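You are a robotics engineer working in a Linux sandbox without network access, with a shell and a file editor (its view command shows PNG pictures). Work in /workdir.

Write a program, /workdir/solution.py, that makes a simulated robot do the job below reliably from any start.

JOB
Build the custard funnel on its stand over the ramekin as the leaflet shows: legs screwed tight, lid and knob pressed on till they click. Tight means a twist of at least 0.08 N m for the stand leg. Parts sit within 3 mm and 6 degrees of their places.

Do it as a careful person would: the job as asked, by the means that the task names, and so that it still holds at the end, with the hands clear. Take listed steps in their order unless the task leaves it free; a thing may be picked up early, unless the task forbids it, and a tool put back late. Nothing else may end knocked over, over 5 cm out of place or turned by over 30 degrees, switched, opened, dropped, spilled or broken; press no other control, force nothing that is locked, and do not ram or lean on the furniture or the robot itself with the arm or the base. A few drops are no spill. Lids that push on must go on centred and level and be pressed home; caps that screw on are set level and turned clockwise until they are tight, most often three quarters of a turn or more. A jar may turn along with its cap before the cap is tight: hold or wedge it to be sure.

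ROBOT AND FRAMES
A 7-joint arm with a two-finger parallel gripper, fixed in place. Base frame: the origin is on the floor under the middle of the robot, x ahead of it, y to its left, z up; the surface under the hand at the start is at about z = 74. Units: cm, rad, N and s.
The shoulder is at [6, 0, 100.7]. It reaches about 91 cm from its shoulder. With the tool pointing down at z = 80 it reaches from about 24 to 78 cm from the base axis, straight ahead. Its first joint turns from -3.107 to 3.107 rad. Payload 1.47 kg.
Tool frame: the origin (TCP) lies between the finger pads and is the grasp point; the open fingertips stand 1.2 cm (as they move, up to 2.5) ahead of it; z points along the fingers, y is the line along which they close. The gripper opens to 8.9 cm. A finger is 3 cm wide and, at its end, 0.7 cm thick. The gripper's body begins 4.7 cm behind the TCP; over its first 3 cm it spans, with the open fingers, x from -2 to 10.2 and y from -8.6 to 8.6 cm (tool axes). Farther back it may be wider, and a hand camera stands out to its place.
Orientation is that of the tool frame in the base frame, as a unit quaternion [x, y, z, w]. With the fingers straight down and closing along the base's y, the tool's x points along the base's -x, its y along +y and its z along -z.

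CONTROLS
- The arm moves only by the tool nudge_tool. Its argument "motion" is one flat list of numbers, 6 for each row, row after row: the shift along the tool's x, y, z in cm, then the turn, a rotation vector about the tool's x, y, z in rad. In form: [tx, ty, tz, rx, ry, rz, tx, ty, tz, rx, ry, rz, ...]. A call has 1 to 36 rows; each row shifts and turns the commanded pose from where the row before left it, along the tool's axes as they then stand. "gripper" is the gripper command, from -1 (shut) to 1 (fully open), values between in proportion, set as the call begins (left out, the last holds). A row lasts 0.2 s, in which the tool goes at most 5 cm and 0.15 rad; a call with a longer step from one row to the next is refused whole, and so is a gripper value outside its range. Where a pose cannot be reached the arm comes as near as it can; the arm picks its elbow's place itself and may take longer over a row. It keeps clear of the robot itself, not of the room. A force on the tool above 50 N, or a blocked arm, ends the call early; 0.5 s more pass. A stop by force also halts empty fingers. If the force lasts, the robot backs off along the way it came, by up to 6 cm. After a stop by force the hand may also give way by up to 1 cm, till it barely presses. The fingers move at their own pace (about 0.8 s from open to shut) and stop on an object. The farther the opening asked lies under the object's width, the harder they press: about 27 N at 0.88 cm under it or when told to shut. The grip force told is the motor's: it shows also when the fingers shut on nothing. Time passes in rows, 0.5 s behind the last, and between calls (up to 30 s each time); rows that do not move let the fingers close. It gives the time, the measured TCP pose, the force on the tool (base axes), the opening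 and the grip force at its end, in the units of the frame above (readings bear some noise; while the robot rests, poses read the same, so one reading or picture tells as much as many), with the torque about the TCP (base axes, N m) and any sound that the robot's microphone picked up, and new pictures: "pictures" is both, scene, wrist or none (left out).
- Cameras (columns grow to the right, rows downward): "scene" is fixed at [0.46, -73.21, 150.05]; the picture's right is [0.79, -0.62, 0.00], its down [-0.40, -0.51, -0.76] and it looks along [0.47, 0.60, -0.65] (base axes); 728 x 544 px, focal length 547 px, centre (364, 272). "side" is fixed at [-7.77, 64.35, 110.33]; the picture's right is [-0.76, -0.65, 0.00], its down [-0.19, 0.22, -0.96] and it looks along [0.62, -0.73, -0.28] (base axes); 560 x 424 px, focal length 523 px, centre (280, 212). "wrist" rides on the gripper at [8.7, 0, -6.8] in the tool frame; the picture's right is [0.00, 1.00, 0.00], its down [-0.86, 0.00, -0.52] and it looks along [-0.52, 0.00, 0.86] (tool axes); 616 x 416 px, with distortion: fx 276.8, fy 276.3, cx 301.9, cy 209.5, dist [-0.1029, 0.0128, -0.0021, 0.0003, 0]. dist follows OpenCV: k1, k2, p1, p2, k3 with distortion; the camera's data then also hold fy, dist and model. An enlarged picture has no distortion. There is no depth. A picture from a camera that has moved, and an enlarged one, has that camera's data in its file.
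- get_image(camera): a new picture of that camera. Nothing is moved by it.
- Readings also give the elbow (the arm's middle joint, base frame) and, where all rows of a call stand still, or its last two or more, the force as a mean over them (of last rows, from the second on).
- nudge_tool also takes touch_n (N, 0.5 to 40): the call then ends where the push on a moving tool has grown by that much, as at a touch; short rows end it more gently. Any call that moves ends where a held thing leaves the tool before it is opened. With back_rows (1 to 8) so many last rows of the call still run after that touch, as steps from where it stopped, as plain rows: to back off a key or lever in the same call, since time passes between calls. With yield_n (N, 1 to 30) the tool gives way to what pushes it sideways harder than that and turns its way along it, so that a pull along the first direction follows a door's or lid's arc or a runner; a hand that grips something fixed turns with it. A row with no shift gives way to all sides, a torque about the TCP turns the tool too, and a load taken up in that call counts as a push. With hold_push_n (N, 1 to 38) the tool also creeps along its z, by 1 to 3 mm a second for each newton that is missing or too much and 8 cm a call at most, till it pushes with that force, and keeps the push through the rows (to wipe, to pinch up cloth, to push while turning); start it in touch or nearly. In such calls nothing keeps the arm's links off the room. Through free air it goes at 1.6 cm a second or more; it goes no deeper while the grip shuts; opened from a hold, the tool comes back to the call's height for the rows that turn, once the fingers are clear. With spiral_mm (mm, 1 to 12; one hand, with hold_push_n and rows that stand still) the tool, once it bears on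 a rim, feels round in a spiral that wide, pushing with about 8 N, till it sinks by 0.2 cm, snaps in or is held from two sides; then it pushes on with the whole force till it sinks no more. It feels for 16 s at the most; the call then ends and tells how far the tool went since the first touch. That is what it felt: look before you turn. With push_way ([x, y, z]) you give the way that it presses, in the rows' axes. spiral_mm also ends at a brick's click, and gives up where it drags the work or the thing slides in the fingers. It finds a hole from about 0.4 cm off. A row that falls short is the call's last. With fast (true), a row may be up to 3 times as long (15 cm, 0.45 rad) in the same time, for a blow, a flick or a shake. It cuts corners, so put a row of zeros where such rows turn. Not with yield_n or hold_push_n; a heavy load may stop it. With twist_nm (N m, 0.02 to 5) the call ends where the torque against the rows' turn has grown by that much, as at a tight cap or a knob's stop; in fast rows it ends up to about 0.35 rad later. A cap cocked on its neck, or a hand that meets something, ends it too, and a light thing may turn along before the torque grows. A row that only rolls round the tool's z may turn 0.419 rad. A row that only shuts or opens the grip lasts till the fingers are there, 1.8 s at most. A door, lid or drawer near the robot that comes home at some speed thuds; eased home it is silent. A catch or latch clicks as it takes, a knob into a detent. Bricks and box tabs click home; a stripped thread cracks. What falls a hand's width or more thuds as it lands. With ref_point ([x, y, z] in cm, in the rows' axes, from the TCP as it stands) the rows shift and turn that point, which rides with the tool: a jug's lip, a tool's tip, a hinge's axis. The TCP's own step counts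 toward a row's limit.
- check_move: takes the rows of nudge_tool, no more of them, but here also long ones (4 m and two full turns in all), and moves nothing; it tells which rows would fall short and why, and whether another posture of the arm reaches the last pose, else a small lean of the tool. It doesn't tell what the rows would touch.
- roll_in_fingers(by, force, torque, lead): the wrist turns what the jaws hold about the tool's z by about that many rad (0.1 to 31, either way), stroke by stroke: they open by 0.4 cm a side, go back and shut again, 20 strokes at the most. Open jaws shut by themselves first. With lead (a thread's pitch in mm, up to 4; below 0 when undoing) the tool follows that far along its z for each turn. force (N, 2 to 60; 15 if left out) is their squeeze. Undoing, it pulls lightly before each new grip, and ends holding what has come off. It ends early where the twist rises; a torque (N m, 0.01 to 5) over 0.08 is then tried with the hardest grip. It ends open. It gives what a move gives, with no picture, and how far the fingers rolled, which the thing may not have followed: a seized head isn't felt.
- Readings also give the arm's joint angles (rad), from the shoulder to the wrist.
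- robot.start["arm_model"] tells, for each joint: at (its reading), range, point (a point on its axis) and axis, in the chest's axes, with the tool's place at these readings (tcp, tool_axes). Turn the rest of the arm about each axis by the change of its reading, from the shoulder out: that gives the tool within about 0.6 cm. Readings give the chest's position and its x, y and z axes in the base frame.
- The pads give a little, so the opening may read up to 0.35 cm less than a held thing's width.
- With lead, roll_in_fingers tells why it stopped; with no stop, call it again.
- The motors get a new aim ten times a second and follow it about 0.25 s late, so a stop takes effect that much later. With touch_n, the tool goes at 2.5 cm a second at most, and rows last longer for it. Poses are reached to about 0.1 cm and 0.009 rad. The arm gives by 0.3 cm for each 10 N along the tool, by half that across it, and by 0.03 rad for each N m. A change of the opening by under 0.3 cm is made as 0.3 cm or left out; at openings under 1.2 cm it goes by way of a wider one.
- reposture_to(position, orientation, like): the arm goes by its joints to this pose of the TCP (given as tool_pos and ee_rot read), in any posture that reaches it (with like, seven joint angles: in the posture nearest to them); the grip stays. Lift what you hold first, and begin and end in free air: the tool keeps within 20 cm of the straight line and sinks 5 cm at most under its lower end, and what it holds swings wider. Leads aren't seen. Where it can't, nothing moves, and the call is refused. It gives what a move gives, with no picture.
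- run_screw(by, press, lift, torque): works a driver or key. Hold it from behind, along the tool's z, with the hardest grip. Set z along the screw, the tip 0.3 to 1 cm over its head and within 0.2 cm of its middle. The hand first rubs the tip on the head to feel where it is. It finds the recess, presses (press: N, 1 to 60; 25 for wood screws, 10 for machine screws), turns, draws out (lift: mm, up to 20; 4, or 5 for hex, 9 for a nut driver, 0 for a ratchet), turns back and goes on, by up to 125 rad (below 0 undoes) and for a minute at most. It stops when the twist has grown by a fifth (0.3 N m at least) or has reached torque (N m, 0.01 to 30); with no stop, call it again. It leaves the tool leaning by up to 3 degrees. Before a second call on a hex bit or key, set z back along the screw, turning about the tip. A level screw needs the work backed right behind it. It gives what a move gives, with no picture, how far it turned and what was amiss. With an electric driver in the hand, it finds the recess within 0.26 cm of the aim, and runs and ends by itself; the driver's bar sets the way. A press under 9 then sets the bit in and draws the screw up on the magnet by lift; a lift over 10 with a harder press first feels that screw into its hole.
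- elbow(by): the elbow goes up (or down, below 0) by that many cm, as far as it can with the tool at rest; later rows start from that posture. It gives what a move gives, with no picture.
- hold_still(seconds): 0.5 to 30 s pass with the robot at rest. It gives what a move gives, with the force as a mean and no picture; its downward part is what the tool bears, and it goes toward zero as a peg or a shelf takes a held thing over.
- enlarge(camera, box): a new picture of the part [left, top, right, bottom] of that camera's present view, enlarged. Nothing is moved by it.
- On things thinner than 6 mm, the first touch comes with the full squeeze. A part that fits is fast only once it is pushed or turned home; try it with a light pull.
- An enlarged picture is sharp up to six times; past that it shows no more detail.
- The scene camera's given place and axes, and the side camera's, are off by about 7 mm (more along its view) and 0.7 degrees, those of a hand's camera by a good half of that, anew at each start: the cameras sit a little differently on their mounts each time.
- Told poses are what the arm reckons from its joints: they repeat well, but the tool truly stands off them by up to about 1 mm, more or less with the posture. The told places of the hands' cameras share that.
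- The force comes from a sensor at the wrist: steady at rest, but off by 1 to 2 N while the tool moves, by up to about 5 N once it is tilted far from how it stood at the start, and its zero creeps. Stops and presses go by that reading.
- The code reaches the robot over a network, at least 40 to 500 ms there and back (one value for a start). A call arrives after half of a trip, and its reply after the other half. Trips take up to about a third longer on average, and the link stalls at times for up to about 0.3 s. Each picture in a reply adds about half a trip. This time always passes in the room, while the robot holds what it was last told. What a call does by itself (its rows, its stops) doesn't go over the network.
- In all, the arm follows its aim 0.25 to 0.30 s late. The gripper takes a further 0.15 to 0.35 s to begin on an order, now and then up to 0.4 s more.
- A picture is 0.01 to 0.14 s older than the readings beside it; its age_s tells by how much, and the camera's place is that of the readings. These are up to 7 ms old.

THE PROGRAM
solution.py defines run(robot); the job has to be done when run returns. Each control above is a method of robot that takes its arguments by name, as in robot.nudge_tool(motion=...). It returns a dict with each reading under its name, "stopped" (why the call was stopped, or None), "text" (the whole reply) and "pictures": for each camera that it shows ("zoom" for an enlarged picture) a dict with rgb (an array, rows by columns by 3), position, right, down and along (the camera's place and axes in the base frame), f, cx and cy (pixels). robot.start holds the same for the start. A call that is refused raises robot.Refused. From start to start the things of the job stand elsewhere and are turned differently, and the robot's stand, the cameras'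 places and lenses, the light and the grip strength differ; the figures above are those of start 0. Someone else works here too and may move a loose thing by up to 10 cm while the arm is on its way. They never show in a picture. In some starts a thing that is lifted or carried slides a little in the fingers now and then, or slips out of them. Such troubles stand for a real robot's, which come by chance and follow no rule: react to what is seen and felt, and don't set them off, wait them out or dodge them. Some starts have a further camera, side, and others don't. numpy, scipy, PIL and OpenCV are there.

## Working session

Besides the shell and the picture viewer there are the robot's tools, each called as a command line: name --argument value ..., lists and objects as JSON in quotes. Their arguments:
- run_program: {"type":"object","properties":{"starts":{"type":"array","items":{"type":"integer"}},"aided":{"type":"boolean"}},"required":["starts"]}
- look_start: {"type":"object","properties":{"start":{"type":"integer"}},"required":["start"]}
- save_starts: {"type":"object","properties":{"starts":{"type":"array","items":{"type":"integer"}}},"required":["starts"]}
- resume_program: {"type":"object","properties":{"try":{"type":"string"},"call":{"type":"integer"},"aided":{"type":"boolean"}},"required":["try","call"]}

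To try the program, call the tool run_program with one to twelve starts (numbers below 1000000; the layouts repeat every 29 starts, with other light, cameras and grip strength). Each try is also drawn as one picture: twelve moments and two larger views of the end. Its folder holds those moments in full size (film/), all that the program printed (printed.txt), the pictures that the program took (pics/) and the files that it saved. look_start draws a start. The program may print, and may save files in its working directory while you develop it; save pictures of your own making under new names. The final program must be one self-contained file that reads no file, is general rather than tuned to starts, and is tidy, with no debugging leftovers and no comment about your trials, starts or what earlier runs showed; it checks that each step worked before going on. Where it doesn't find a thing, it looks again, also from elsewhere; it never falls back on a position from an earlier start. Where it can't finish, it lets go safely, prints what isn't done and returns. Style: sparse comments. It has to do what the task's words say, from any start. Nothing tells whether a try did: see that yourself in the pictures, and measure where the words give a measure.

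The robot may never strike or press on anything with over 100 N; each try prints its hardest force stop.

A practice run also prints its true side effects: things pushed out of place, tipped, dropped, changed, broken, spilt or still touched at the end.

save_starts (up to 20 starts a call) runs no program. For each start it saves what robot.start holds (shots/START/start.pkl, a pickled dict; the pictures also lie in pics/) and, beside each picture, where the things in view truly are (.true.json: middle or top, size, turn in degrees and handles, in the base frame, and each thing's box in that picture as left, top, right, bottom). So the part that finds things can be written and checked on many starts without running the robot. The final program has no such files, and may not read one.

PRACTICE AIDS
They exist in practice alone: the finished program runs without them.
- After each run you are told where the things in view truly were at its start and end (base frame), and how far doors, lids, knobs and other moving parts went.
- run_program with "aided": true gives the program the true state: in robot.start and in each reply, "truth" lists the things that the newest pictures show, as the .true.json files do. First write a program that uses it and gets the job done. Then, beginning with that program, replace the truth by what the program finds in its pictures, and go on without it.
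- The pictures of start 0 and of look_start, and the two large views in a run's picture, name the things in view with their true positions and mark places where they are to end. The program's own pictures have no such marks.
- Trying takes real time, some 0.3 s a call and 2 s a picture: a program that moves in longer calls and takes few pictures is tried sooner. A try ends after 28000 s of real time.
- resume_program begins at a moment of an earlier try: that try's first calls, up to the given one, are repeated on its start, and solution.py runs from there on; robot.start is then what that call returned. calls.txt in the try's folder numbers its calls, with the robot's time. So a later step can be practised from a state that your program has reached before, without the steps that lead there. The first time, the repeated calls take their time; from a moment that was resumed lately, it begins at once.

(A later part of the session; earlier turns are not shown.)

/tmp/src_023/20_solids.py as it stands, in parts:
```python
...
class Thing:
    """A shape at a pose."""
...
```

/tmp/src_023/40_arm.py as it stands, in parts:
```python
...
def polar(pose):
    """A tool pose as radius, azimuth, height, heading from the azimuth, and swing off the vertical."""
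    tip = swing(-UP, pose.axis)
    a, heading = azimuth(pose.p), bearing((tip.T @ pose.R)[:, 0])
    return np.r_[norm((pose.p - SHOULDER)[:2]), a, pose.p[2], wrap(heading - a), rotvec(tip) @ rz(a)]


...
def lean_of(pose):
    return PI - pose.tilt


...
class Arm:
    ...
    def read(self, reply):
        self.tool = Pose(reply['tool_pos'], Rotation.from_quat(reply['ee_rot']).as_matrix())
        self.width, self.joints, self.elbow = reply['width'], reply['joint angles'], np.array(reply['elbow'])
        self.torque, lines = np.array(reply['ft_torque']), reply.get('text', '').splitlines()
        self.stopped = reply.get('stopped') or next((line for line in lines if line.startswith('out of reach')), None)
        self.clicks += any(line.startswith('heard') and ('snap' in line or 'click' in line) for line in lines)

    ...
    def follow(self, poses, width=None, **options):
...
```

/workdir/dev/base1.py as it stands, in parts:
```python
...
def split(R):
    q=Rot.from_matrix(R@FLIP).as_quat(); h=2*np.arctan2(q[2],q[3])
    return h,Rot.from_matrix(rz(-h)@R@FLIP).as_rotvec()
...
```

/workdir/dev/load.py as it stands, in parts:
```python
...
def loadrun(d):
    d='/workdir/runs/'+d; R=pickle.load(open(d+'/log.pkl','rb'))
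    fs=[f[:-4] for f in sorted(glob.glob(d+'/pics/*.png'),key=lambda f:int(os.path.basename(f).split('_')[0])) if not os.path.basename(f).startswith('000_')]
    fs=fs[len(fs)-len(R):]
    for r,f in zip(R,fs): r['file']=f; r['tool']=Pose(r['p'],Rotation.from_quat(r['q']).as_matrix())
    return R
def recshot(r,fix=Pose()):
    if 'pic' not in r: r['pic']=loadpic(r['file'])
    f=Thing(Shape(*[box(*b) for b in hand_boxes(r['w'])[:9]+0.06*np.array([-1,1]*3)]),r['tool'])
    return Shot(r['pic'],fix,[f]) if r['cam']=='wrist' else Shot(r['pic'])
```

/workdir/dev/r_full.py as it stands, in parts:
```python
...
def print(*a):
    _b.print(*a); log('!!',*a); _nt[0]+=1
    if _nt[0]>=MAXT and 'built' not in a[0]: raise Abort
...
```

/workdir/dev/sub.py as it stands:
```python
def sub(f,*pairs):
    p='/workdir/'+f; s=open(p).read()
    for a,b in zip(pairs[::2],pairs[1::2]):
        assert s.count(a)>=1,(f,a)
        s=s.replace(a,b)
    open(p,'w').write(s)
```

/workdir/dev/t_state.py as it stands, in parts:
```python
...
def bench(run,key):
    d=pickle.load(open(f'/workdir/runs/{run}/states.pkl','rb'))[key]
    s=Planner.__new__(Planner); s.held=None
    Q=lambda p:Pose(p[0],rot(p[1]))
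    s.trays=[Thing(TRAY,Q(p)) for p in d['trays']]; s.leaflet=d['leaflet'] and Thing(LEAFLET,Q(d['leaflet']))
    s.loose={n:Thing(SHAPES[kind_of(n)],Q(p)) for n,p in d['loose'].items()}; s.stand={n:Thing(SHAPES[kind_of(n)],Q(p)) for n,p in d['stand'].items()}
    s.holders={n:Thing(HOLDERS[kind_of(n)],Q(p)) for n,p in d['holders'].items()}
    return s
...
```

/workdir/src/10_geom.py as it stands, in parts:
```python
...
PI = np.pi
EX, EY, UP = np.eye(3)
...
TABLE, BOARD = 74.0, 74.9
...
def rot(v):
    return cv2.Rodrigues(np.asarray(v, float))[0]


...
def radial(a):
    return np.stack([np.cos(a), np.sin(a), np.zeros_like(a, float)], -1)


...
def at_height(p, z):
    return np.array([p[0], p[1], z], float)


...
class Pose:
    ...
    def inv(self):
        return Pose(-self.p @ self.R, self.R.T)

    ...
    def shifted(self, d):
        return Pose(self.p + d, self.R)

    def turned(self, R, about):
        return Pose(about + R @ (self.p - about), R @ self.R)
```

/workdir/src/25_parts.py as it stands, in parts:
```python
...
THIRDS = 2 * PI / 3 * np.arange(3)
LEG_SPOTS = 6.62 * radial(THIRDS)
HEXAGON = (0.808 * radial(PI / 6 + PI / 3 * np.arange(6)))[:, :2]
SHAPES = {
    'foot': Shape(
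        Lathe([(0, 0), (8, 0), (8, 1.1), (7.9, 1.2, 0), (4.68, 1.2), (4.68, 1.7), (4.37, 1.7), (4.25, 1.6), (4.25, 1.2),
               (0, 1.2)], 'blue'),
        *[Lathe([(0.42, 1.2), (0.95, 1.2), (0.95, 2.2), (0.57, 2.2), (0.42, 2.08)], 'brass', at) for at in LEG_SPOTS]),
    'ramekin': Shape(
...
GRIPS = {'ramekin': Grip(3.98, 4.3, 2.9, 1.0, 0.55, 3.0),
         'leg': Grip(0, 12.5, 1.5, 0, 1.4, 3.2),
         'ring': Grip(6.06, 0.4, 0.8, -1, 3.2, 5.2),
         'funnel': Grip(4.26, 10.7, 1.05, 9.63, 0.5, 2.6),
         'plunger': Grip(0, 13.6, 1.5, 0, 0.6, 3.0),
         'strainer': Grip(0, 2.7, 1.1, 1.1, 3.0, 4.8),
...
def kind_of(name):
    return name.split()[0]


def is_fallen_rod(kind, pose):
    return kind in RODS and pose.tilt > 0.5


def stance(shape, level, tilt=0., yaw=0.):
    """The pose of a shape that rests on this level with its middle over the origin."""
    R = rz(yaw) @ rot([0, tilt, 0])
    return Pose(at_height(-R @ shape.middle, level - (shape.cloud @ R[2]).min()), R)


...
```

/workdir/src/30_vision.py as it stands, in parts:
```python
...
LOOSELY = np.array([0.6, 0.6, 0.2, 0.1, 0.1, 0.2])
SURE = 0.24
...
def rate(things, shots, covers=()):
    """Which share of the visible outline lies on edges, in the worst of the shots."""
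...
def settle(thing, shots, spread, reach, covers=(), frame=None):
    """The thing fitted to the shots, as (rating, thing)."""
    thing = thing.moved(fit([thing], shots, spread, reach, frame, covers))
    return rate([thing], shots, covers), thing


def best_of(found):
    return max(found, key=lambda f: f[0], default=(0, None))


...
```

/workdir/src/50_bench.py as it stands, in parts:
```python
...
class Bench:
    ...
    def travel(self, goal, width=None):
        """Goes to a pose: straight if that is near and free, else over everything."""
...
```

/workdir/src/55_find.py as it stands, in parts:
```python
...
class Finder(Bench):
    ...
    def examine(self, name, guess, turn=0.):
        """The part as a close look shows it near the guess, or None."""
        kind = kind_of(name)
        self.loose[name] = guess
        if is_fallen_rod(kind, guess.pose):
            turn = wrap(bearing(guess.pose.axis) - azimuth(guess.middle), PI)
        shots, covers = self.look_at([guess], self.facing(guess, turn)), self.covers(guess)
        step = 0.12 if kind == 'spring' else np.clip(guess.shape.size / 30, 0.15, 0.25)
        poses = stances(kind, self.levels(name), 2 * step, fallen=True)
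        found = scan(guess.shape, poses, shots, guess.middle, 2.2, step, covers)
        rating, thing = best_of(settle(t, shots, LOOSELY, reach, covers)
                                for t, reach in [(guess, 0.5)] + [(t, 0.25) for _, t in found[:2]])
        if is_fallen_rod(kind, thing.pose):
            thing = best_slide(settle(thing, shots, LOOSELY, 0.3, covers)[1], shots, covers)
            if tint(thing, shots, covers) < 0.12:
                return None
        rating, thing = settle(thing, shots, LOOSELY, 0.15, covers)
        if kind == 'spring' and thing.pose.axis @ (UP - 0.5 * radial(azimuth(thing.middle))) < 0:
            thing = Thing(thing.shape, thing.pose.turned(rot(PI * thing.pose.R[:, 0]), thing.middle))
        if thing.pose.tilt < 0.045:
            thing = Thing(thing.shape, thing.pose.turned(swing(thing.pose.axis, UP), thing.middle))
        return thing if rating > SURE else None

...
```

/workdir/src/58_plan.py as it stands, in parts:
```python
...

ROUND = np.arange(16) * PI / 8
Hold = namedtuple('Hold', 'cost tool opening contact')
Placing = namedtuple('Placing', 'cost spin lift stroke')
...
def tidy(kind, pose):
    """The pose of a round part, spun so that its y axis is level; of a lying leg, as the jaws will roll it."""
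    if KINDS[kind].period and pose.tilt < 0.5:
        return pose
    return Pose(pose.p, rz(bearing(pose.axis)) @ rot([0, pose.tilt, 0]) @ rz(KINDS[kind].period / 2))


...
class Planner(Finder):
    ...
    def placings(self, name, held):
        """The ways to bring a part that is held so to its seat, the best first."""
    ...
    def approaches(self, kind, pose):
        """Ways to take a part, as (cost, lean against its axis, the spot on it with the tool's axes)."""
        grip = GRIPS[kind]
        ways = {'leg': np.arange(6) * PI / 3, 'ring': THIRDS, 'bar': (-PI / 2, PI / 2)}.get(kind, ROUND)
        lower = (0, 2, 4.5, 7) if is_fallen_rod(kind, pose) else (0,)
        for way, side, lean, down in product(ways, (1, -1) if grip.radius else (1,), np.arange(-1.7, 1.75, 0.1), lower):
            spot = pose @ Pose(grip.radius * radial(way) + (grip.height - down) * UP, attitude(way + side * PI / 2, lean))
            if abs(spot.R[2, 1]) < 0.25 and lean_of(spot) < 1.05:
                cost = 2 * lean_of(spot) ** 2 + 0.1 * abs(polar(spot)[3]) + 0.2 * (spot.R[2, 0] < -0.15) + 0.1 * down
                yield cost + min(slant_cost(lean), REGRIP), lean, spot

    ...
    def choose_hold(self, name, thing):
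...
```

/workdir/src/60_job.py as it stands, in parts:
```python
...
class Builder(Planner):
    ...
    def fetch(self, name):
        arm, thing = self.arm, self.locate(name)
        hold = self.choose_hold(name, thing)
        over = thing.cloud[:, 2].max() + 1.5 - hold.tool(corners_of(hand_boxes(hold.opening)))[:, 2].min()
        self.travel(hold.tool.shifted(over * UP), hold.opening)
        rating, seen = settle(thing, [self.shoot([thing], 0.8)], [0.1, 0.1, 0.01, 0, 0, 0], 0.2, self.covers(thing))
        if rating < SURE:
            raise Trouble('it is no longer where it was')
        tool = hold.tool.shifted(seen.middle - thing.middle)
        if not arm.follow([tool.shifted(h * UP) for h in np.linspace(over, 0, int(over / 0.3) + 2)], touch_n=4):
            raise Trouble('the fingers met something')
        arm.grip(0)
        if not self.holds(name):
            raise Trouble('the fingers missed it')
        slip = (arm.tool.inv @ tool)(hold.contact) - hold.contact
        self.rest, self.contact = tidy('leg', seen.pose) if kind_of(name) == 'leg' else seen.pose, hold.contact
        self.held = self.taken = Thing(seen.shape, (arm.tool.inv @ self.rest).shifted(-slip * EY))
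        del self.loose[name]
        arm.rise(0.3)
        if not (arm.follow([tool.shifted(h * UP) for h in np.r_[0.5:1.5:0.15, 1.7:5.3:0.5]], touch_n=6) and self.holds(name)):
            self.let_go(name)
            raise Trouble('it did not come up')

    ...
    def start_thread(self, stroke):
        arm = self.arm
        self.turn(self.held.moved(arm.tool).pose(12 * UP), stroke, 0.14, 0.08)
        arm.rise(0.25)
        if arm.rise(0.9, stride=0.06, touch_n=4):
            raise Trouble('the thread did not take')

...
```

View /workdir/pics/m.png

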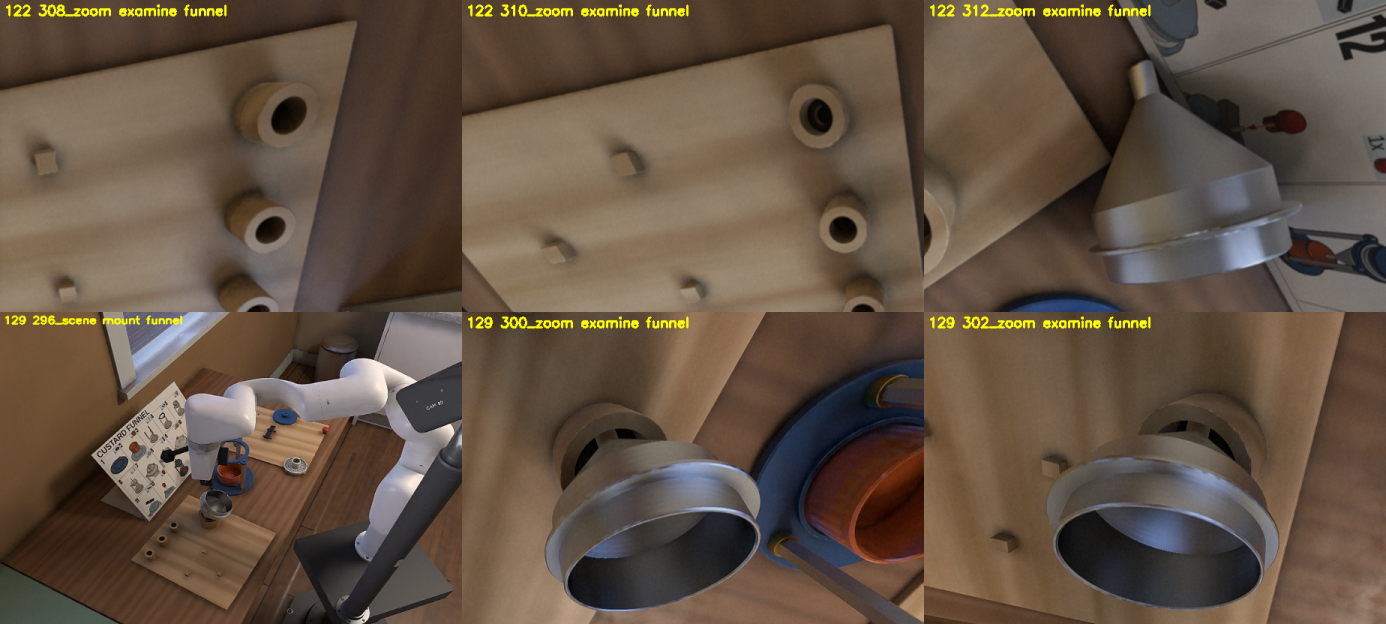

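```bash
cd /workdir && cat > /tmp/e.py <<'EOF'
exec(open('dev/sub.py').read())
sub('src/55_find.py',
"""        if is_fallen_rod(kind, thing.pose):
            thing = best_slide""",
"""        if rating < SURE:
            askew = (Thing(t.shape, t.pose.turned(rot(0.3 * radial(a)), t.middle)) for t in (guess, thing) for a in ROUND[::2])
            rating, thing = best_of(settle(t, shots, 3 * LOOSELY, 1.0, covers) for t in askew)
        if is_fallen_rod(kind, thing.pose):
            thing = best_slide""")
sub('src/58_plan.py',"ROUND = np.arange(16) * PI / 8\n","","(0, 2, 4.5, 7)","(0, 2, 4.5)")
sub('src/25_parts.py',"LEG_SPOTS = ","ROUND = PI / 8 * np.arange(16)\nLEG_SPOTS = ")
sub('src/60_job.py',
"stroke, 0.14, 0.08)","stroke, 0.14, 0.08 + 0.12 * lean_of(arm.tool))",
"""        self.travel(hold.tool.shifted(over * UP), hold.opening)
""",
"""        mouth = thing.pose.axis if GRIPS[kind_of(name)].radius else UP
        way_in = [min(h, 2.5) * at_height(mouth, 0) + h * mouth[2] * UP
                  for h in np.linspace(over / mouth[2], 0, int(over / mouth[2] / 0.3) + 2)]
        self.travel(hold.tool.shifted(way_in[0]), hold.opening)
""",
"""arm.follow([tool.shifted(h * UP) for h in np.linspace(over, 0, int(over / 0.3) + 2)], touch_n=4)""",
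"""arm.follow([tool.shifted(d) for d in way_in], touch_n=4)""")
EOF
python3 /tmp/e.py; python3 build.py; python3 - <<'EOF'
exec(open('/workdir/dev/t_rod.py').read().split("if __name__=='__main__':\n  ims")[0])
run='025_start129'; b=bench(run,'funnel'); d=pickle.load(open(f'/workdir/runs/{run}/states.pkl','rb'))['funnel']; fix=Pose(d['fix'][0],rot(d['fix'][1]))
shots=[recshot(r,fix) for r in loadrun(run) if int(r['id'].split('_')[0]) in (300,302)]
b.look_at=lambda *a,**k: shots; b.facing=lambda *a: None
for g in ([31.5,43.8,0],[30.7,44.5,0],[32.5,42.5,0]):
    t0=time.time(); t=b.examine('funnel',Thing(SHAPES['funnel'],stance(SHAPES['funnel'],BOARD).shifted(g))); print(t and (t.middle,np.degrees(t.pose.tilt),rate([t],shots)),time.time()-t0)
h=b.choose_hold('funnel',t); print(h.cost,lean_of(h.tool),polar(h.tool),h.contact,b.placings('funnel',h.tool.inv@tidy('funnel',t.pose))[:1])
EOF
```

```text
1620 lines
(array([30.664, 43.954, 81.578]), np.float64(26.718225717725762), np.float64(0.5028183252205346)) 3.7664709091186523
(array([30.664, 43.954, 81.577]), np.float64(26.724599961319498), np.float64(0.5030262622050283)) 4.0166051387786865
None 3.533371925354004Traceback (most recent call last):
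  File "<stdin>", line 7, in <module>
  File "/workdir/src/58_plan.py", line 102, in choose_hold
    grip, pose = GRIPS[kind], tidy(kind, thing.pose)
                                         ^^^^^^^^^^
AttributeError: 'NoneType' object has no attribute 'pose'
```

```bash
cd /workdir && cat > /tmp/e.py <<'EOF'
exec(open('dev/sub.py').read())
sub('src/55_find.py',"        if rating < SURE:\n            askew","        if rating < SURE and guess.shape.radius > 4:\n            askew")
sub('src/60_job.py',
"""        way_in = [min(h, 2.5) * at_height(mouth, 0) + h * mouth[2] * UP
                  for h in np.linspace(over / mouth[2], 0, int(over / mouth[2] / 0.3) + 2)]
""",
"""        way_in = [at_height(min(h / max(mouth[2], 0.3), 2.5) * mouth, h) for h in np.linspace(over, 0, int(over / 0.3) + 2)]
""")
EOF
python3 /tmp/e.py; cat > /tmp/cfg.py <<'EOF'
MAXT=9
EOF
python3 build.py dev/hook.py dev/r_full.py /tmp/cfg.py; cp -r src /tmp/src_027
```

```text
1717 lines
```

run_program --starts '[72,132,133,134,135,145,147,149,151,152,155,156]'

```text
start 72: the program ran to its end; ended at 978 s after 472 calls; force stops 0; side effects: none; picture: runs/027_start72/film.png
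truly, at the start (base frame, cm): stand foot middle [51.4, 27.3, 75.1], turned -48.0 degrees; orange ramekin middle [30.8, 32.1, 77.3], turned -44.0 degrees; stand ring middle [24.7, 48.2, 76.3], turned -44.0 degrees; steel funnel middle [40.3, 42.4, 80.8], turned -44.0 degrees; plunger middle [70.4, 20.4, 82.4], turned -40.0 degrees; strainer disc middle [55.5, 4.8, 76.6], turned 151.0 degrees; coil spring middle [77.2, -4.9, 76.5], turned -37.0 degrees; spring collar middle [80.3, 12.0, 76.1], turned -40.0 degrees; finger bar middle [73.3, 6.8, 76.2], turned -40.0 degrees; stand leg middle [30.8, 61.8, 82.7], turned -44.0 degrees; stand leg middle [35.2, 57.7, 82.7], turned -44.0 degrees; stand leg middle [39.5, 53.5, 82.7], turned -44.0 degrees; funnel lid middle [68.8, -8.3, 76.1], turned 39.0 degrees; plunger knob middle [87.7, 2.3, 76.4], turned 129.0 degrees; funnel valve board middle [71.4, 4.5, 75.6], turned -40.0 degrees
truly, at the end (base frame, cm): stand foot middle [51.4, 27.2, 75.1], turned -48.0 degrees; orange ramekin middle [51.3, 27.2, 77.6], turned -100.0 degrees; stand ring middle [52.1, 27.9, 89.8], turned -48.0 degrees; steel funnel middle [51.2, 27.2, 86.6], turned -26.0 degrees; plunger middle [51.2, 27.2, 88.6], turned -48.0 degrees; strainer disc middle [51.2, 27.2, 90.0], turned 176.0 degrees; coil spring middle [51.3, 27.2, 89.6], turned 28.0 degrees; spring collar middle [51.1, 27.2, 91.6], turned -16.0 degrees; finger bar middle [51.2, 27.2, 94.4], turned -46.0 degrees; stand leg middle [52.8, 20.7, 83.1], turned 80.0 degrees; stand leg middle [45.1, 29.3, 83.1], turned 90.0 degrees; stand leg middle [56.3, 31.6, 83.1], turned 82.0 degrees; funnel lid middle [51.2, 27.2, 92.7], turned 93.0 degrees; plunger knob middle [51.2, 27.2,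 96.4], turned 163.0 degrees; funnel leaflet middle [74.9, 44.9, 87.3], turned -51.0 degrees; funnel valve board middle [71.4, 4.5, 75.6], turned -40.0 degrees
lid: it did not come up
The funnel is built.

start 132: the program ran to its end; ended at 980 s after 433 calls; force stops 0; side effects: none; picture: runs/027_start132/film.png
truly, at the start (base frame, cm): stand foot middle [48.3, -8.3, 75.1], turned -87.0 degrees; orange ramekin middle [29.4, 7.8, 77.3], turned 12.0 degrees; stand ring middle [41.3, 25.3, 76.3], turned -92.0 degrees; steel funnel middle [47.2, 9.8, 80.8], turned -92.0 degrees; plunger middle [56.8, -27.5, 82.4], turned -90.0 degrees; strainer disc middle [29.8, -29.2, 76.6], turned 36.0 degrees; coil spring middle [52.6, -50.8, 76.5], turned 4.0 degrees; spring collar middle [56.8, -40.5, 76.1], turned -90.0 degrees; finger bar middle [48.3, -38.5, 76.2], turned -90.0 degrees; stand leg middle [55.6, 29.7, 82.7], turned -92.0 degrees; stand leg middle [55.3, 23.7, 82.7], turned -92.0 degrees; stand leg middle [55.1, 17.7, 82.7], turned -92.0 degrees; funnel lid middle [32.9, -53.9, 75.8], turned -42.0 degrees; plunger knob middle [65.6, -43.5, 75.5], turned 169.0 degrees; funnel stand board middle [43.6, 18.7, 76.7], turned -92.0 degrees
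truly, at the end (base frame, cm): stand foot middle [48.2, -8.3, 75.1], turned -87.0 degrees; orange ramekin middle [48.2, -8.3, 77.6], turned -132.0 degrees; stand ring middle [49.1, -8.2, 89.8], turned -87.0 degrees; steel funnel middle [48.1, -8.3, 86.6], turned -114.0 degrees; plunger middle [48.2, -8.3, 88.6], turned -68.0 degrees; strainer disc middle [48.2, -8.3, 90.0], turned 83.0 degrees; coil spring middle [48.2, -8.3, 89.6], turned 66.0 degrees; spring collar middle [48.2, -8.3, 91.6], turned -92.0 degrees; finger bar middle [48.2, -8.3, 94.4], turned -89.0 degrees; stand leg middle [45.1, -14.2, 83.1], turned -44.0 degrees; stand leg middle [44.6, -2.7, 83.1], turned 45.0 degrees; stand leg middle [54.7, -8.0, 83.1], turned 56.0 degrees; funnel lid middle [48.1, -8.3, 92.7], turned 14.0 degrees; plunger knob middle [48.2, -8.3, 96.4], turned -154.0 degrees; funnel valve board middle [45.3, -38.5, 75.6], turned -90.0 degrees; funnel leaflet middle [77.4, -10.9, 87.3], turned -84.0 degrees
The funnel is built.

start 133: the program ran to its end; ended at 1024 s after 431 calls; force stops 0; side effects: none; picture: runs/027_start133/film.png
truly, at the start (base frame, cm): stand foot middle [47.9, 19.7, 75.1], turned -61.0 degrees; orange ramekin middle [27.0, 26.0, 77.3], turned 45.0 degrees; stand ring middle [22.8, 42.9, 76.3], turned -40.0 degrees; steel funnel middle [38.7, 38.0, 80.8], turned -40.0 degrees; plunger middle [71.3, 17.2, 82.4], turned -48.0 degrees; strainer disc middle [61.7, 2.4, 76.6], turned 57.0 degrees; coil spring middle [78.9, 14.5, 76.5], turned 16.0 degrees; spring collar middle [80.0, 7.5, 76.1], turned -48.0 degrees; finger bar middle [72.3, 3.3, 76.2], turned -48.0 degrees; stand leg middle [28.1, 56.9, 82.7],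 turned -40.0 degrees; stand leg middle [32.6, 53.0, 82.7], turned -40.0 degrees; stand leg middle [37.2, 49.1, 82.7], turned -40.0 degrees; funnel lid middle [73.8, -11.3, 76.1], turned -18.0 degrees; plunger knob middle [85.1, -0.6, 76.4], turned -121.0 degrees; funnel stand board middle [29.4, 40.7, 76.7], turned -40.0 degrees
truly, at the end (base frame, cm): stand foot middle [47.9, 19.6, 75.1], turned -63.0 degrees; orange ramekin middle [48.0, 19.7, 77.6], turned -20.0 degrees; stand ring middle [48.7, 20.1, 89.8], turned -63.0 degrees; steel funnel middle [47.9, 19.7, 86.6], turned -79.0 degrees; plunger middle [47.9, 19.7, 88.7], turned -47.0 degrees; strainer disc middle [47.9, 19.7, 90.0], turned 65.0 degrees; coil spring middle [47.9, 19.7, 89.6], turned 21.0 degrees; spring collar middle [47.9, 19.7, 91.6], turned -38.0 degrees; finger bar middle [47.9, 19.7, 94.4], turned -61.0 degrees; stand leg middle [47.6, 13.1, 83.1], turned 62.0 degrees; stand leg middle [42.4, 23.2, 83.1], turned 90.0 degrees; stand leg middle [53.8, 22.7, 83.1], turned 58.0 degrees; funnel lid middle [47.9, 19.7, 92.7], turned 13.0 degrees; plunger knob middle [47.9, 19.7, 96.4], turned -105.0 degrees; funnel stand board middle [29.4, 40.7, 76.7], turned -40.0 degrees
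The funnel is built.

start 134: the program ran to its end; ended at 1152 s after 479 calls; force stops 0; side effects: none; picture: runs/027_start134/film.png
truly, at the start (base frame, cm): stand foot middle [46.2, 32.8, 75.1], turned -164.0 degrees; orange ramekin middle [19.2, 30.7, 77.3], turned 160.0 degrees; stand ring middle [16.1, 51.4, 76.3], turned -45.0 degrees; steel funnel middle [31.5, 45.3, 80.8], turned -45.0 degrees; plunger middle [63.6, 22.8, 82.4], turned -46.0 degrees; strainer disc middle [47.4, 2.1, 76.6], turned -121.0 degrees; coil spring middle [59.7, 9.2, 76.5], turned -159.0 degrees; spring collar middle [72.6, 13.4, 76.1], turned -46.0 degrees; finger bar middle [65.0, 9.0, 76.2], turned -46.0 degrees; stand leg middle [22.5, 64.9, 82.7], turned -45.0 degrees; stand leg middle [26.7, 60.7, 82.7], turned -45.0 degrees; stand leg middle [31.0, 56.4, 82.7], turned -45.0 degrees; funnel lid middle [60.9, -9.0, 76.1], turned -83.0 degrees; plunger knob middle [72.5, 25.6, 75.5], turned -45.0 degrees; funnel stand board middle [22.5, 48.6, 76.7], turned -45.0 degrees
truly, at the end (base frame, cm): stand foot middle [46.1, 32.8, 75.1], turned -164.0 degrees; orange ramekin middle [46.0, 32.7, 77.6], turned 129.0 degrees; stand ring middle [46.8, 33.5, 89.8], turned -44.0 degrees; steel funnel middle [46.0, 32.8, 86.6], turned -65.0 degrees; plunger middle [46.0, 32.8, 88.6], turned -42.0 degrees; strainer disc middle [46.0, 32.8, 90.0], turned -121.0 degrees; coil spring middle [46.1, 32.7, 89.6], turned -136.0 degrees; spring collar middle [46.1, 32.8, 91.6], turned -13.0 degrees; finger bar middle [46.0, 32.8, 94.4], turned -45.0 degrees; stand leg middle [47.9, 26.4, 83.1], turned 37.0 degrees; stand leg middle [39.7, 34.3, 83.1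], turned 110.0 degrees; stand leg middle [50.7, 37.5, 83.1], turned 88.0 degrees; funnel lid middle [46.0, 32.8, 92.7], turned -21.0 degrees; plunger knob middle [46.1, 32.8, 96.4], turned -21.0 degrees; funnel leaflet middle [60.5, 54.7, 87.3], turned -44.0 degrees; funnel stand board middle [22.5, 48.6, 76.7], turned -45.0 degrees
strainer: it does not go down
The funnel is built.

start 135: the program ran to its end; ended at 946 s after 439 calls; force stops 0; side effects: none; picture: runs/027_start135/film.png
truly, at the start (base frame, cm): stand foot middle [57.0, 30.8, 75.1], turned -47.0 degrees; orange ramekin middle [32.0, 29.0, 77.3], turned -148.0 degrees; stand ring middle [24.8, 46.5, 76.3], turned -42.0 degrees; steel funnel middle [40.6, 41.3, 80.8], turned -42.0 degrees; plunger middle [73.2, 19.5, 82.4], turned -46.0 degrees; strainer disc middle [58.0, 1.7, 76.6], turned -124.0 degrees; coil spring middle [74.6, 12.9, 76.5], turned 15.0 degrees; spring collar middle [82.2, 10.2, 76.1], turned -46.0 degrees; finger bar middle [74.7, 5.7, 76.2], turned -46.0 degrees; stand leg middle [30.4, 60.3, 82.7], turned -42.0 degrees; stand leg middle [34.9, 56.4, 82.7], turned -42.0 degrees; stand leg middle [39.4, 52.4, 82.7], turned -42.0 degrees; funnel lid middle [74.6, -9.0, 76.1], turned -100.0 degrees; plunger knob middle [68.2, 5.6, 76.4], turned -104.0 degrees; funnel stand board middle [31.4, 44.1, 76.7], turned -42.0 degrees
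truly, at the end (base frame, cm): stand foot middle [57.0, 30.8, 75.1], turned -47.0 degrees; orange ramekin middle [57.0, 30.8, 77.6], turned 164.0 degrees; stand ring middle [57.7, 31.5, 89.8], turned -47.0 degrees; steel funnel middle [57.0, 30.8, 86.6], turned -67.0 degrees; plunger middle [57.1, 30.8, 88.6], turned -22.0 degrees; strainer disc middle [57.0, 30.8, 90.0], turned -128.0 degrees; coil spring middle [57.1, 30.8, 89.6], turned 48.0 degrees; finger bar middle [57.1, 30.8, 94.4], turned -49.0 degrees; stand leg middle [58.5, 24.4, 83.1], turned 75.0 degrees; stand leg middle [50.7, 32.7, 83.1], turned 102.0 degrees; stand leg middle [61.8, 35.3, 83.1], turned 83.0 degrees; funnel lid middle [57.0, 30.8, 92.7], turned -56.0 degrees; plunger knob middle [57.1, 30.9, 96.4], turned -78.0 degrees; funnel stand board middle [31.4, 44.1, 76.7], turned -42.0 degrees; funnel leaflet middle [80.4, 42.5, 87.3], turned -40.0 degrees
The funnel is built.

start 145: the program ran to its end; ended at 999 s after 450 calls; force stops 0; side effects: none; picture: runs/027_start145/film.png
truly, at the start (base frame, cm): stand foot middle [47.8, -10.4, 75.1], turned -81.0 degrees; orange ramekin middle [36.6, 9.4, 77.3], turned 161.0 degrees; stand ring middle [42.3, 26.3, 76.3], turned -87.0 degrees; steel funnel middle [49.6, 11.3, 80.8], turned -87.0 degrees; plunger middle [56.8, -27.5, 82.4], turned -90.0 degrees; strainer disc middle [30.6, -27.1, 76.6], turned 51.0 degrees; coil spring middle [51.9, -48.8, 76.5], turned 110.0 degrees; spring collar middle [56.8, -40.5, 76.1], turned -90.0 degrees; finger bar middle [48.3, -38.5, 76.2], turned -90.0 degrees; stand leg middle [56.1, 31.9, 82.7], turned -87.0 degrees; stand leg middle [56.4, 25.9, 82.7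], turned -87.0 degrees; stand leg middle [56.7, 19.9, 82.7], turned -87.0 degrees; funnel lid middle [44.3, -53.8, 76.1], turned 7.0 degrees; plunger knob middle [41.1, -35.0, 76.4], turned -78.0 degrees; funnel stand board middle [45.2, 19.9, 76.7], turned -87.0 degrees
truly, at the end (base frame, cm): stand foot middle [47.8, -10.5, 75.1], turned -81.0 degrees; orange ramekin middle [47.8, -10.4, 77.6], turned 124.0 degrees; stand ring middle [47.5, -11.4, 89.8], turned 159.0 degrees; steel funnel middle [48.0, -10.6, 86.6], turned -151.0 degrees; plunger middle [48.0, -10.6, 88.6], turned -82.0 degrees; strainer disc middle [48.0, -10.6, 90.0], turned 82.0 degrees; coil spring middle [47.9, -10.6, 89.6], turned 128.0 degrees; finger bar middle [48.0, -10.6, 94.4], turned -82.0 degrees; stand leg middle [45.4, -16.6, 83.1], turned 23.0 degrees; stand leg middle [43.6, -5.3, 83.1], turned 48.0 degrees; stand leg middle [54.3, -9.4, 83.1], turned 48.0 degrees; funnel lid middle [48.0, -10.6, 92.7], turned 32.0 degrees; plunger knob middle [48.1, -10.6, 96.4], turned -33.0 degrees; funnel valve board middle [45.3, -38.5, 75.6], turned -90.0 degrees; funnel leaflet middle [76.5, -15.4, 87.3], turned -97.0 degrees
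The funnel is built.

start 147: the program ran to its end; ended at 1025 s after 464 calls; force stops 0; side effects: none; picture: runs/027_start147/film.png
truly, at the start (base frame, cm): stand foot middle [54.0, -2.4, 75.1], turned -98.0 degrees; orange ramekin middle [40.9, 14.7, 77.3], turned -87.0 degrees; stand ring middle [47.4, 30.7, 76.3], turned -87.0 degrees; steel funnel middle [54.9, 15.8, 80.8], turned -87.0 degrees; plunger middle [60.2, -21.5, 82.4], turned -84.0 degrees; strainer disc middle [42.9, -23.4, 76.6], turned 80.0 degrees; coil spring middle [51.4, -47.8, 76.5], turned 178.0 degrees; spring collar middle [61.5, -34.5, 76.1], turned -84.0 degrees; finger bar middle [52.9, -33.3, 76.2], turned -84.0 degrees; stand leg middle [61.2, 36.5, 82.7], turned -87.0 degrees; stand leg middle [61.5, 30.5, 82.7], turned -87.0 degrees; stand leg middle [61.9, 24.5, 82.7], turned -87.0 degrees; funnel lid middle [37.2, -45.1, 76.1], turned -21.0 degrees; plunger knob middle [64.8, -38.2, 76.4], turned -163.0 degrees; funnel valve board middle [49.9, -33.6, 75.6], turned -84.0 degrees
truly, at the end (base frame, cm): stand foot middle [54.0, -2.3, 75.1], turned -98.0 degrees; orange ramekin middle [53.9, -2.3, 77.6], turned -63.0 degrees; stand ring middle [55.0, -2.4, 89.8], turned -98.0 degrees; steel funnel middle [54.0, -2.2, 86.6], turned -133.0 degrees; plunger middle [54.1, -2.2, 88.6], turned -65.0 degrees; strainer disc middle [54.0, -2.2, 90.0], turned 101.0 degrees; coil spring middle [54.0, -2.2, 89.6], turned -136.0 degrees; spring collar middle [54.2, -2.2, 91.6], turned -86.0 degrees; finger bar middle [54.0, -2.2, 94.4], turned 82.0 degrees; stand leg middle [60.6, -3.2, 83.1], turned -14.0 degrees; stand leg middle [50.0, -7.5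, 83.1], turned 35.0 degrees; stand leg middle [51.5, 3.8, 83.1], turned 61.0 degrees; funnel lid middle [54.0, -2.2, 92.7], turned 24.0 degrees; plunger knob middle [54.1, -2.2, 96.4], turned -119.0 degrees; funnel stand board middle [50.4, 24.4, 76.7], turned -86.0 degrees; funnel leaflet middle [82.6, -9.7, 87.3], turned -86.0 degrees
ring: it did not come up
The funnel is built.

start 149: the program ran to its end; ended at 1044 s after 457 calls; force stops 0; side effects: none; picture: runs/027_start149/film.png
truly, at the start (base frame, cm): stand foot middle [34.5, -18.5, 75.1], turned -170.0 degrees; orange ramekin middle [29.0, -0.1, 77.3], turned -91.0 degrees; stand ring middle [36.8, 15.2, 76.3], turned -91.0 degrees; steel funnel middle [43.0, -0.2, 80.8], turned -91.0 degrees; plunger middle [51.3, -37.9, 82.4], turned -90.0 degrees; strainer disc middle [40.9, -36.9, 76.6], turned 40.0 degrees; coil spring middle [38.5, -59.0, 76.5], turned 28.0 degrees; spring collar middle [51.3, -50.9, 76.1], turned -90.0 degrees; finger bar middle [42.8, -48.8, 76.2], turned -90.0 degrees; stand leg middle [50.9, 19.9, 82.7], turned -91.0 degrees; stand leg middle [50.8, 13.9, 82.7], turned -91.0 degrees; stand leg middle [50.6, 7.9, 82.7], turned -91.0 degrees; funnel lid middle [30.3, -58.0, 76.1], turned -105.0 degrees; plunger knob middle [27.9, -47.6, 76.4], turned -59.0 degrees; funnel valve board middle [39.8, -48.8, 75.6], turned -90.0 degrees
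truly, at the end (base frame, cm): stand foot middle [34.3, -18.4, 75.1], turned -170.0 degrees; orange ramekin middle [34.3, -18.4, 77.6], turned -96.0 degrees; stand ring middle [34.5, -19.3, 89.8], turned -170.0 degrees; steel funnel middle [34.4, -18.3, 86.6], turned -117.0 degrees; plunger middle [34.4, -18.3, 88.6], turned -94.0 degrees; strainer disc middle [34.4, -18.3, 90.0], turned 34.0 degrees; coil spring middle [34.5, -18.4, 89.6], turned 79.0 degrees; finger bar middle [34.4, -18.3, 94.4], turned -111.0 degrees; stand leg middle [35.5, -24.9, 83.1], turned -5.0 degrees; stand leg middle [28.1, -16.2, 83.1], turned 15.0 degrees; stand leg middle [39.4, -14.2, 83.1], turned 27.0 degrees; funnel lid middle [34.4, -18.3, 92.7], turned -86.0 degrees; plunger knob middle [34.4, -18.4, 96.4], turned -7.0 degrees; funnel stand board middle [39.2, 8.7, 76.7], turned -91.0 degrees
The funnel is built.

start 151: the program ran to its end; ended at 1183 s after 484 calls; force stops 0; side effects: none; picture: runs/027_start151/film.png
truly, at the start (base frame, cm): stand foot middle [41.8, -15.9, 75.1], turned -95.0 degrees; orange ramekin middle [27.6, 3.9, 77.3], turned 113.0 degrees; stand ring middle [38.3, 19.4, 76.3], turned -93.0 degrees; steel funnel middle [44.0, 3.8, 80.8], turned -93.0 degrees; plunger middle [51.1, -33.4, 82.4], turned -92.0 degrees; strainer disc middle [31.7, -31.6, 76.6], turned -77.0 degrees; coil spring middle [37.9, -39.9, 76.5], turned 52.0 degrees; spring collar middle [50.7, -46.4, 76.1], turned -92.0 degrees; finger bar middle [42.3, -44.2, 76.2], turned -92.0 degrees; stand leg middle [52.6, 23.6, 82.7], turned -93.0 degrees; stand leg middle [52.2, 17.6, 82.7], turned -93.0 degrees; stand leg middle [51.9, 11.7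, 82.7], turned -93.0 degrees; funnel lid middle [29.1, -45.6, 76.1], turned 96.0 degrees; plunger knob middle [29.1, -54.4, 76.4], turned 122.0 degrees; funnel stand board middle [40.4, 12.8, 76.7], turned -93.0 degrees; funnel leaflet middle [69.4, -13.3, 87.3], turned -91.0 degrees
truly, at the end (base frame, cm): stand foot middle [41.7, -15.8, 75.1], turned -96.0 degrees; orange ramekin middle [41.7, -15.7, 77.6], turned 68.0 degrees; stand ring middle [42.7, -15.9, 89.8], turned -96.0 degrees; steel funnel middle [41.7, -15.8, 86.6], turned -126.0 degrees; plunger middle [41.7, -15.8, 88.7], turned -71.0 degrees; strainer disc middle [41.7, -15.8, 90.0], turned -60.0 degrees; coil spring middle [41.8, -15.8, 89.6], turned 82.0 degrees; spring collar middle [41.7, -15.8, 91.6], turned -81.0 degrees; finger bar middle [41.7, -15.8, 94.4], turned -96.0 degrees; stand leg middle [37.8, -21.1, 83.1], turned -49.0 degrees; stand leg middle [39.0, -9.8, 83.1], turned 29.0 degrees; stand leg middle [48.3, -16.5, 83.1], turned 25.0 degrees; funnel lid middle [41.7, -15.8, 92.7], turned 131.0 degrees; plunger knob middle [41.8, -15.8, 96.4], turned 161.0 degrees; funnel leaflet middle [69.4, -13.3, 87.3], turned -91.0 degrees; funnel stand board middle [40.4, 12.8, 76.7], turned -93.0 degrees
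ring: the way was cut short: stopped in row 9: the held thing left the tool; the commanded pose is now the measured one
bar: it is not in its place
The funnel is built.

start 152: the program ran to its end; ended at 965 s after 440 calls; force stops 0; side effects: none; picture: runs/027_start152/film.png
truly, at the start (base frame, cm): stand foot middle [40.1, -10.0, 75.1], turned -118.0 degrees; orange ramekin middle [27.4, 8.8, 77.3], turned 164.0 degrees; stand ring middle [37.0, 26.1, 76.3], turned -89.0 degrees; steel funnel middle [43.8, 10.9, 80.8], turned -89.0 degrees; plunger middle [51.8, -27.5, 82.4], turned -90.0 degrees; strainer disc middle [40.2, -28.9, 76.6], turned 177.0 degrees; coil spring middle [59.7, -36.9, 75.6], turned -178.0 degrees; spring collar middle [51.8, -40.5, 76.1], turned -90.0 degrees; finger bar middle [43.3, -38.5, 76.2], turned -90.0 degrees; stand leg middle [50.9, 31.4, 82.7], turned -89.0 degrees; stand leg middle [51.0, 25.4, 82.7], turned -89.0 degrees; stand leg middle [51.1, 19.4, 82.7], turned -89.0 degrees; funnel lid middle [29.0, -49.9, 76.1], turned -128.0 degrees; plunger knob middle [59.8, -47.7, 75.5], turned -14.0 degrees; funnel valve board middle [40.3, -38.5, 75.6], turned -90.0 degrees; funnel leaflet middle [69.1, -7.9, 87.3], turned -94.0 degrees
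truly, at the end (base frame, cm): stand foot middle [40.1, -10.1, 75.1], turned -118.0 degrees; orange ramekin middle [40.1, -10.2, 77.6], turned 174.0 degrees; stand ring middle [41.0, -10.5, 89.8], turned -118.0 degrees; steel funnel middle [40.1, -10.1, 86.6], turned -158.0 degrees; plunger middle [40.1, -10.1, 88.6], turned -95.0 degrees; strainer disc middle [40.1, -10.1, 90.0], turned -159.0 degrees; coil spring middle [40.2, -10.1, 89.6], turned 169.0 degrees; spring collar middle [40.2, -10.2, 91.6], turned -98.0 degrees; finger bar middle [40.1, -10.2, 94.4], turned 62.0 degrees; stand leg middle [45.9, -13.2, 83.1], turned -27.0 degrees; stand leg middle [34.4, -13.5, 83.1], turned 39.0 degrees; stand leg middle [39.9, -3.5, 83.1], turned 52.0 degrees; funnel lid middle [40.1, -10.1, 92.7], turned -81.0 degrees; plunger knob middle [40.2, -10.1, 96.4], turned -11.0 degrees; funnel valve board middle [40.3, -38.5, 75.6], turned -90.0 degrees; funnel leaflet middle [69.1, -7.9, 87.3], turned -94.0 degrees
The funnel is built.

start 155: the program ran to its end; ended at 990 s after 451 calls; force stops 0; side effects: none; picture: runs/027_start155/film.png
truly, at the start (base frame, cm): stand foot middle [46.0, -17.2, 75.1], turned 76.0 degrees; orange ramekin middle [31.2, 2.7, 77.3], turned 20.0 degrees; stand ring middle [40.7, 18.6, 76.3], turned -88.0 degrees; steel funnel middle [47.8, 3.6, 80.8], turned -88.0 degrees; plunger middle [56.8, -32.5, 82.4], turned -90.0 degrees; strainer disc middle [40.3, -36.2, 76.6], turned 12.0 degrees; coil spring middle [65.3, -43.0, 75.6], turned 105.0 degrees; spring collar middle [56.8, -45.5, 76.1], turned -90.0 degrees; finger bar middle [48.3, -43.5, 76.2], turned -90.0 degrees; stand leg middle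 [54.5, 24.2, 82.7], turned -88.0 degrees; stand leg middle [54.7, 18.2, 82.7], turned -88.0 degrees; stand leg middle [55.0, 12.2, 82.7], turned -88.0 degrees; funnel lid middle [42.9, -55.3, 76.1], turned 107.0 degrees; plunger knob middle [52.7, -48.4, 76.4], turned 123.0 degrees; funnel stand board middle [43.5, 12.2, 76.7], turned -88.0 degrees
truly, at the end (base frame, cm): stand foot middle [46.0, -17.1, 75.1], turned 76.0 degrees; orange ramekin middle [45.9, -17.2, 77.6], turned -3.0 degrees; stand ring middle [46.3, -18.0, 89.8], turned -163.0 degrees; steel funnel middle [46.0, -17.1, 86.6], turned -128.0 degrees; plunger middle [46.0, -17.1, 88.6], turned -85.0 degrees; strainer disc middle [46.0, -17.0, 90.0], turned 15.0 degrees; coil spring middle [45.9, -17.1, 89.6], turned 127.0 degrees; finger bar middle [46.0, -17.1, 94.4], turned -103.0 degrees; stand leg middle [47.8, -23.5, 83.1], turned 31.0 degrees; stand leg middle [39.5, -15.6, 83.1], turned 40.0 degrees; stand leg middle [50.5, -12.4, 83.1], turned 17.0 degrees; funnel lid middle [46.0, -17.1, 92.7], turned 136.0 degrees; plunger knob middle [46.0, -17.1, 96.4], turned 141.0 degrees; funnel stand board middle [43.5, 12.2, 76.7], turned -88.0 degrees; funnel leaflet middle [75.7, -7.2, 87.3], turned -86.0 degrees
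The funnel is built.

start 156: the program ran to its end; ended at 1116 s after 481 calls; force stops 0; side effects: none; picture: runs/027_start156/film.png
truly, at the start (base frame, cm): stand foot middle [41.1, -9.8, 75.1], turned -112.0 degrees; orange ramekin middle [32.5, 11.4, 77.3], turned -180.0 degrees; stand ring middle [38.2, 24.8, 76.3], turned -91.0 degrees; steel funnel middle [44.5, 9.4, 80.8], turned -91.0 degrees; plunger middle [51.8, -27.5, 82.4], turned -90.0 degrees; strainer disc middle [42.6, -28.3, 76.6], turned -94.0 degrees; coil spring middle [34.3, -37.5, 76.5], turned 73.0 degrees; spring collar middle [51.8, -40.5, 76.1], turned -90.0 degrees; finger bar middle [43.3, -38.5, 76.2], turned -90.0 degrees; stand leg middle [52.3, 29.6, 82.7], turned -91.0 degrees; stand leg middle [52.2, 23.6, 82.7], turned -91.0 degrees; stand leg middle [52.1, 17.6, 82.7], turned -91.0 degrees; funnel lid middle [25.2, -43.3, 76.1], turned 151.0 degrees; plunger knob middle [60.1, -43.4, 75.5], turned 90.0 degrees; funnel leaflet middle [69.4, -6.0, 87.3], turned -91.0 degrees; funnel valve board middle [40.3, -38.5, 75.6], turned -90.0 degrees
truly, at the end (base frame, cm): stand foot middle [41.1, -9.7, 75.1], turned -112.0 degrees; orange ramekin middle [41.0, -9.7, 77.6], turned 116.0 degrees; stand ring middle [40.3, -10.3, 89.8], turned 128.0 degrees; steel funnel middle [40.9, -9.7, 86.6], turned -129.0 degrees; plunger middle [41.0, -9.7, 88.6], turned -62.0 degrees; strainer disc middle [40.9, -9.7, 90.0], turned -65.0 degrees; coil spring middle [40.9, -9.7, 89.6], turned 93.0 degrees; spring collar middle [40.9, -9.7, 91.6], turned -83.0 degrees; finger bar middle [41.0, -9.7, 94.4], turned 68.0 degrees; stand leg middle [47.2,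 -12.2, 83.1], turned -24.0 degrees; stand leg middle [35.9, -13.8, 83.1], turned 38.0 degrees; stand leg middle [40.2, -3.2, 83.1], turned 59.0 degrees; funnel lid middle [40.9, -9.7, 92.7], turned -155.0 degrees; plunger knob middle [41.0, -9.7, 96.4], turned 122.0 degrees; funnel valve board middle [40.3, -38.5, 75.6], turned -90.0 degrees; funnel leaflet middle [69.4, -6.0, 87.3], turned -91.0 degrees
truly, parts that move: brown carton front bottom flap turns from 90 (shut) to 0 (open) degrees: 0 at the start, 0 to 0 on the way, 0 at the end; brown carton right bottom flap turns from 90 (shut) to 0 (open) degrees: -0 at the start, -0 to -0 on the way, -0 at the end
strainer: it does not go down
The funnel is built.
```

```bash
cd /workdir; ls; ls src dev; wc -l src/*.py; ls runs 2>/dev/null | tail -30
```

```text
build.py
dev
pics
runs
shots
solution.py
src
start0
summ.py
dev:
aid1.py
base0.py
base1.py
cal0.py
fix0.pkl
fix1.pkl
fix5.pkl
fixA.pkl
hook.py
inject.py
load.py
mont.py
o.sh
p.sh
prof.py
prof2.py
r_full.py
r_survey.py
resume.py
show.py
sub.py
t_cal.py
t_grip.py
t_lie.py
t_plan.py
t_rod.py
t_scan.py
t_state.py
track.py
vis0.py
x1.py
x2.py
x3.py

src:
10_geom.py
20_solids.py
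25_parts.py
30_vision.py
35_search.py
40_arm.py
50_bench.py
55_find.py
58_plan.py
60_job.py
  103 src/10_geom.py
  211 src/20_solids.py
  130 src/25_parts.py
  214 src/30_vision.py
   61 src/35_search.py
  152 src/40_arm.py
  193 src/50_bench.py
  115 src/55_find.py
  144 src/58_plan.py
  295 src/60_job.py
 1618 total
023_start92
023_start95
023_start96
024_start117
024_start118
024_start120
024_start122
024_start123
024_start126
025_start118
025_start120
025_start122
025_start123
025_start127
025_start128
025_start129
025_start131
026_start44
027_start132
027_start133
027_start134
027_start135
027_start145
027_start147
027_start149
027_start151
027_start152
027_start155
027_start156
027_start72
```

```bash
cd /workdir; cat build.py; cat dev/p.sh; cat dev/o.sh
```

```text
import sys,glob
s=''.join(open(f).read() for f in sorted(glob.glob('/workdir/src/*.py'))).rstrip()+'\n'
for f in sys.argv[1:]: s+='\n\n'+open(f).read()
open('/workdir/solution.py','w').write(s); compile(s,'solution.py','exec'); print(len(s.split('\n')),'lines')
#!/bin/bash
# p.sh RUN part : the log of one part
awk "/== mount/{f=0} /== mount $2/{f=1} f" /workdir/runs/$1/out.txt | sed -E "s/ j \[[^]]*\]//; s/'push_way': \[[^]]*\], //; s/; the commanded pose.*//; s/the force on the tool changed by as much as was asked/touch/; s/'gripper': (-?[0-9]\.[0-9]{1,2})[0-9]*/g\1/; s/\['mean force.*//; s/ cpu [0-9.]*//; s/ +/ /g; s/\[ /[/g; s/ \]/]/g" | cut -c1-${W:-170}
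#!/bin/bash
# compact log view: o.sh RUN from to
sed -n "${2:-1},${3:-\$}p" /workdir/runs/$1/out.txt | sed -E "s/ j \[[^]]*\]//; s/'push_way': \[[^]]*\], //; s/; the commanded pose.*//; s/the force on the tool changed by as much as was asked/touch/; s/'gripper': (-?[0-9]\.[0-9]{1,2})[0-9]*/g\1/; s/ +/ /g; s/\[ /[/g; s/ \]/]/g" | cut -c1-${W:-190}
```

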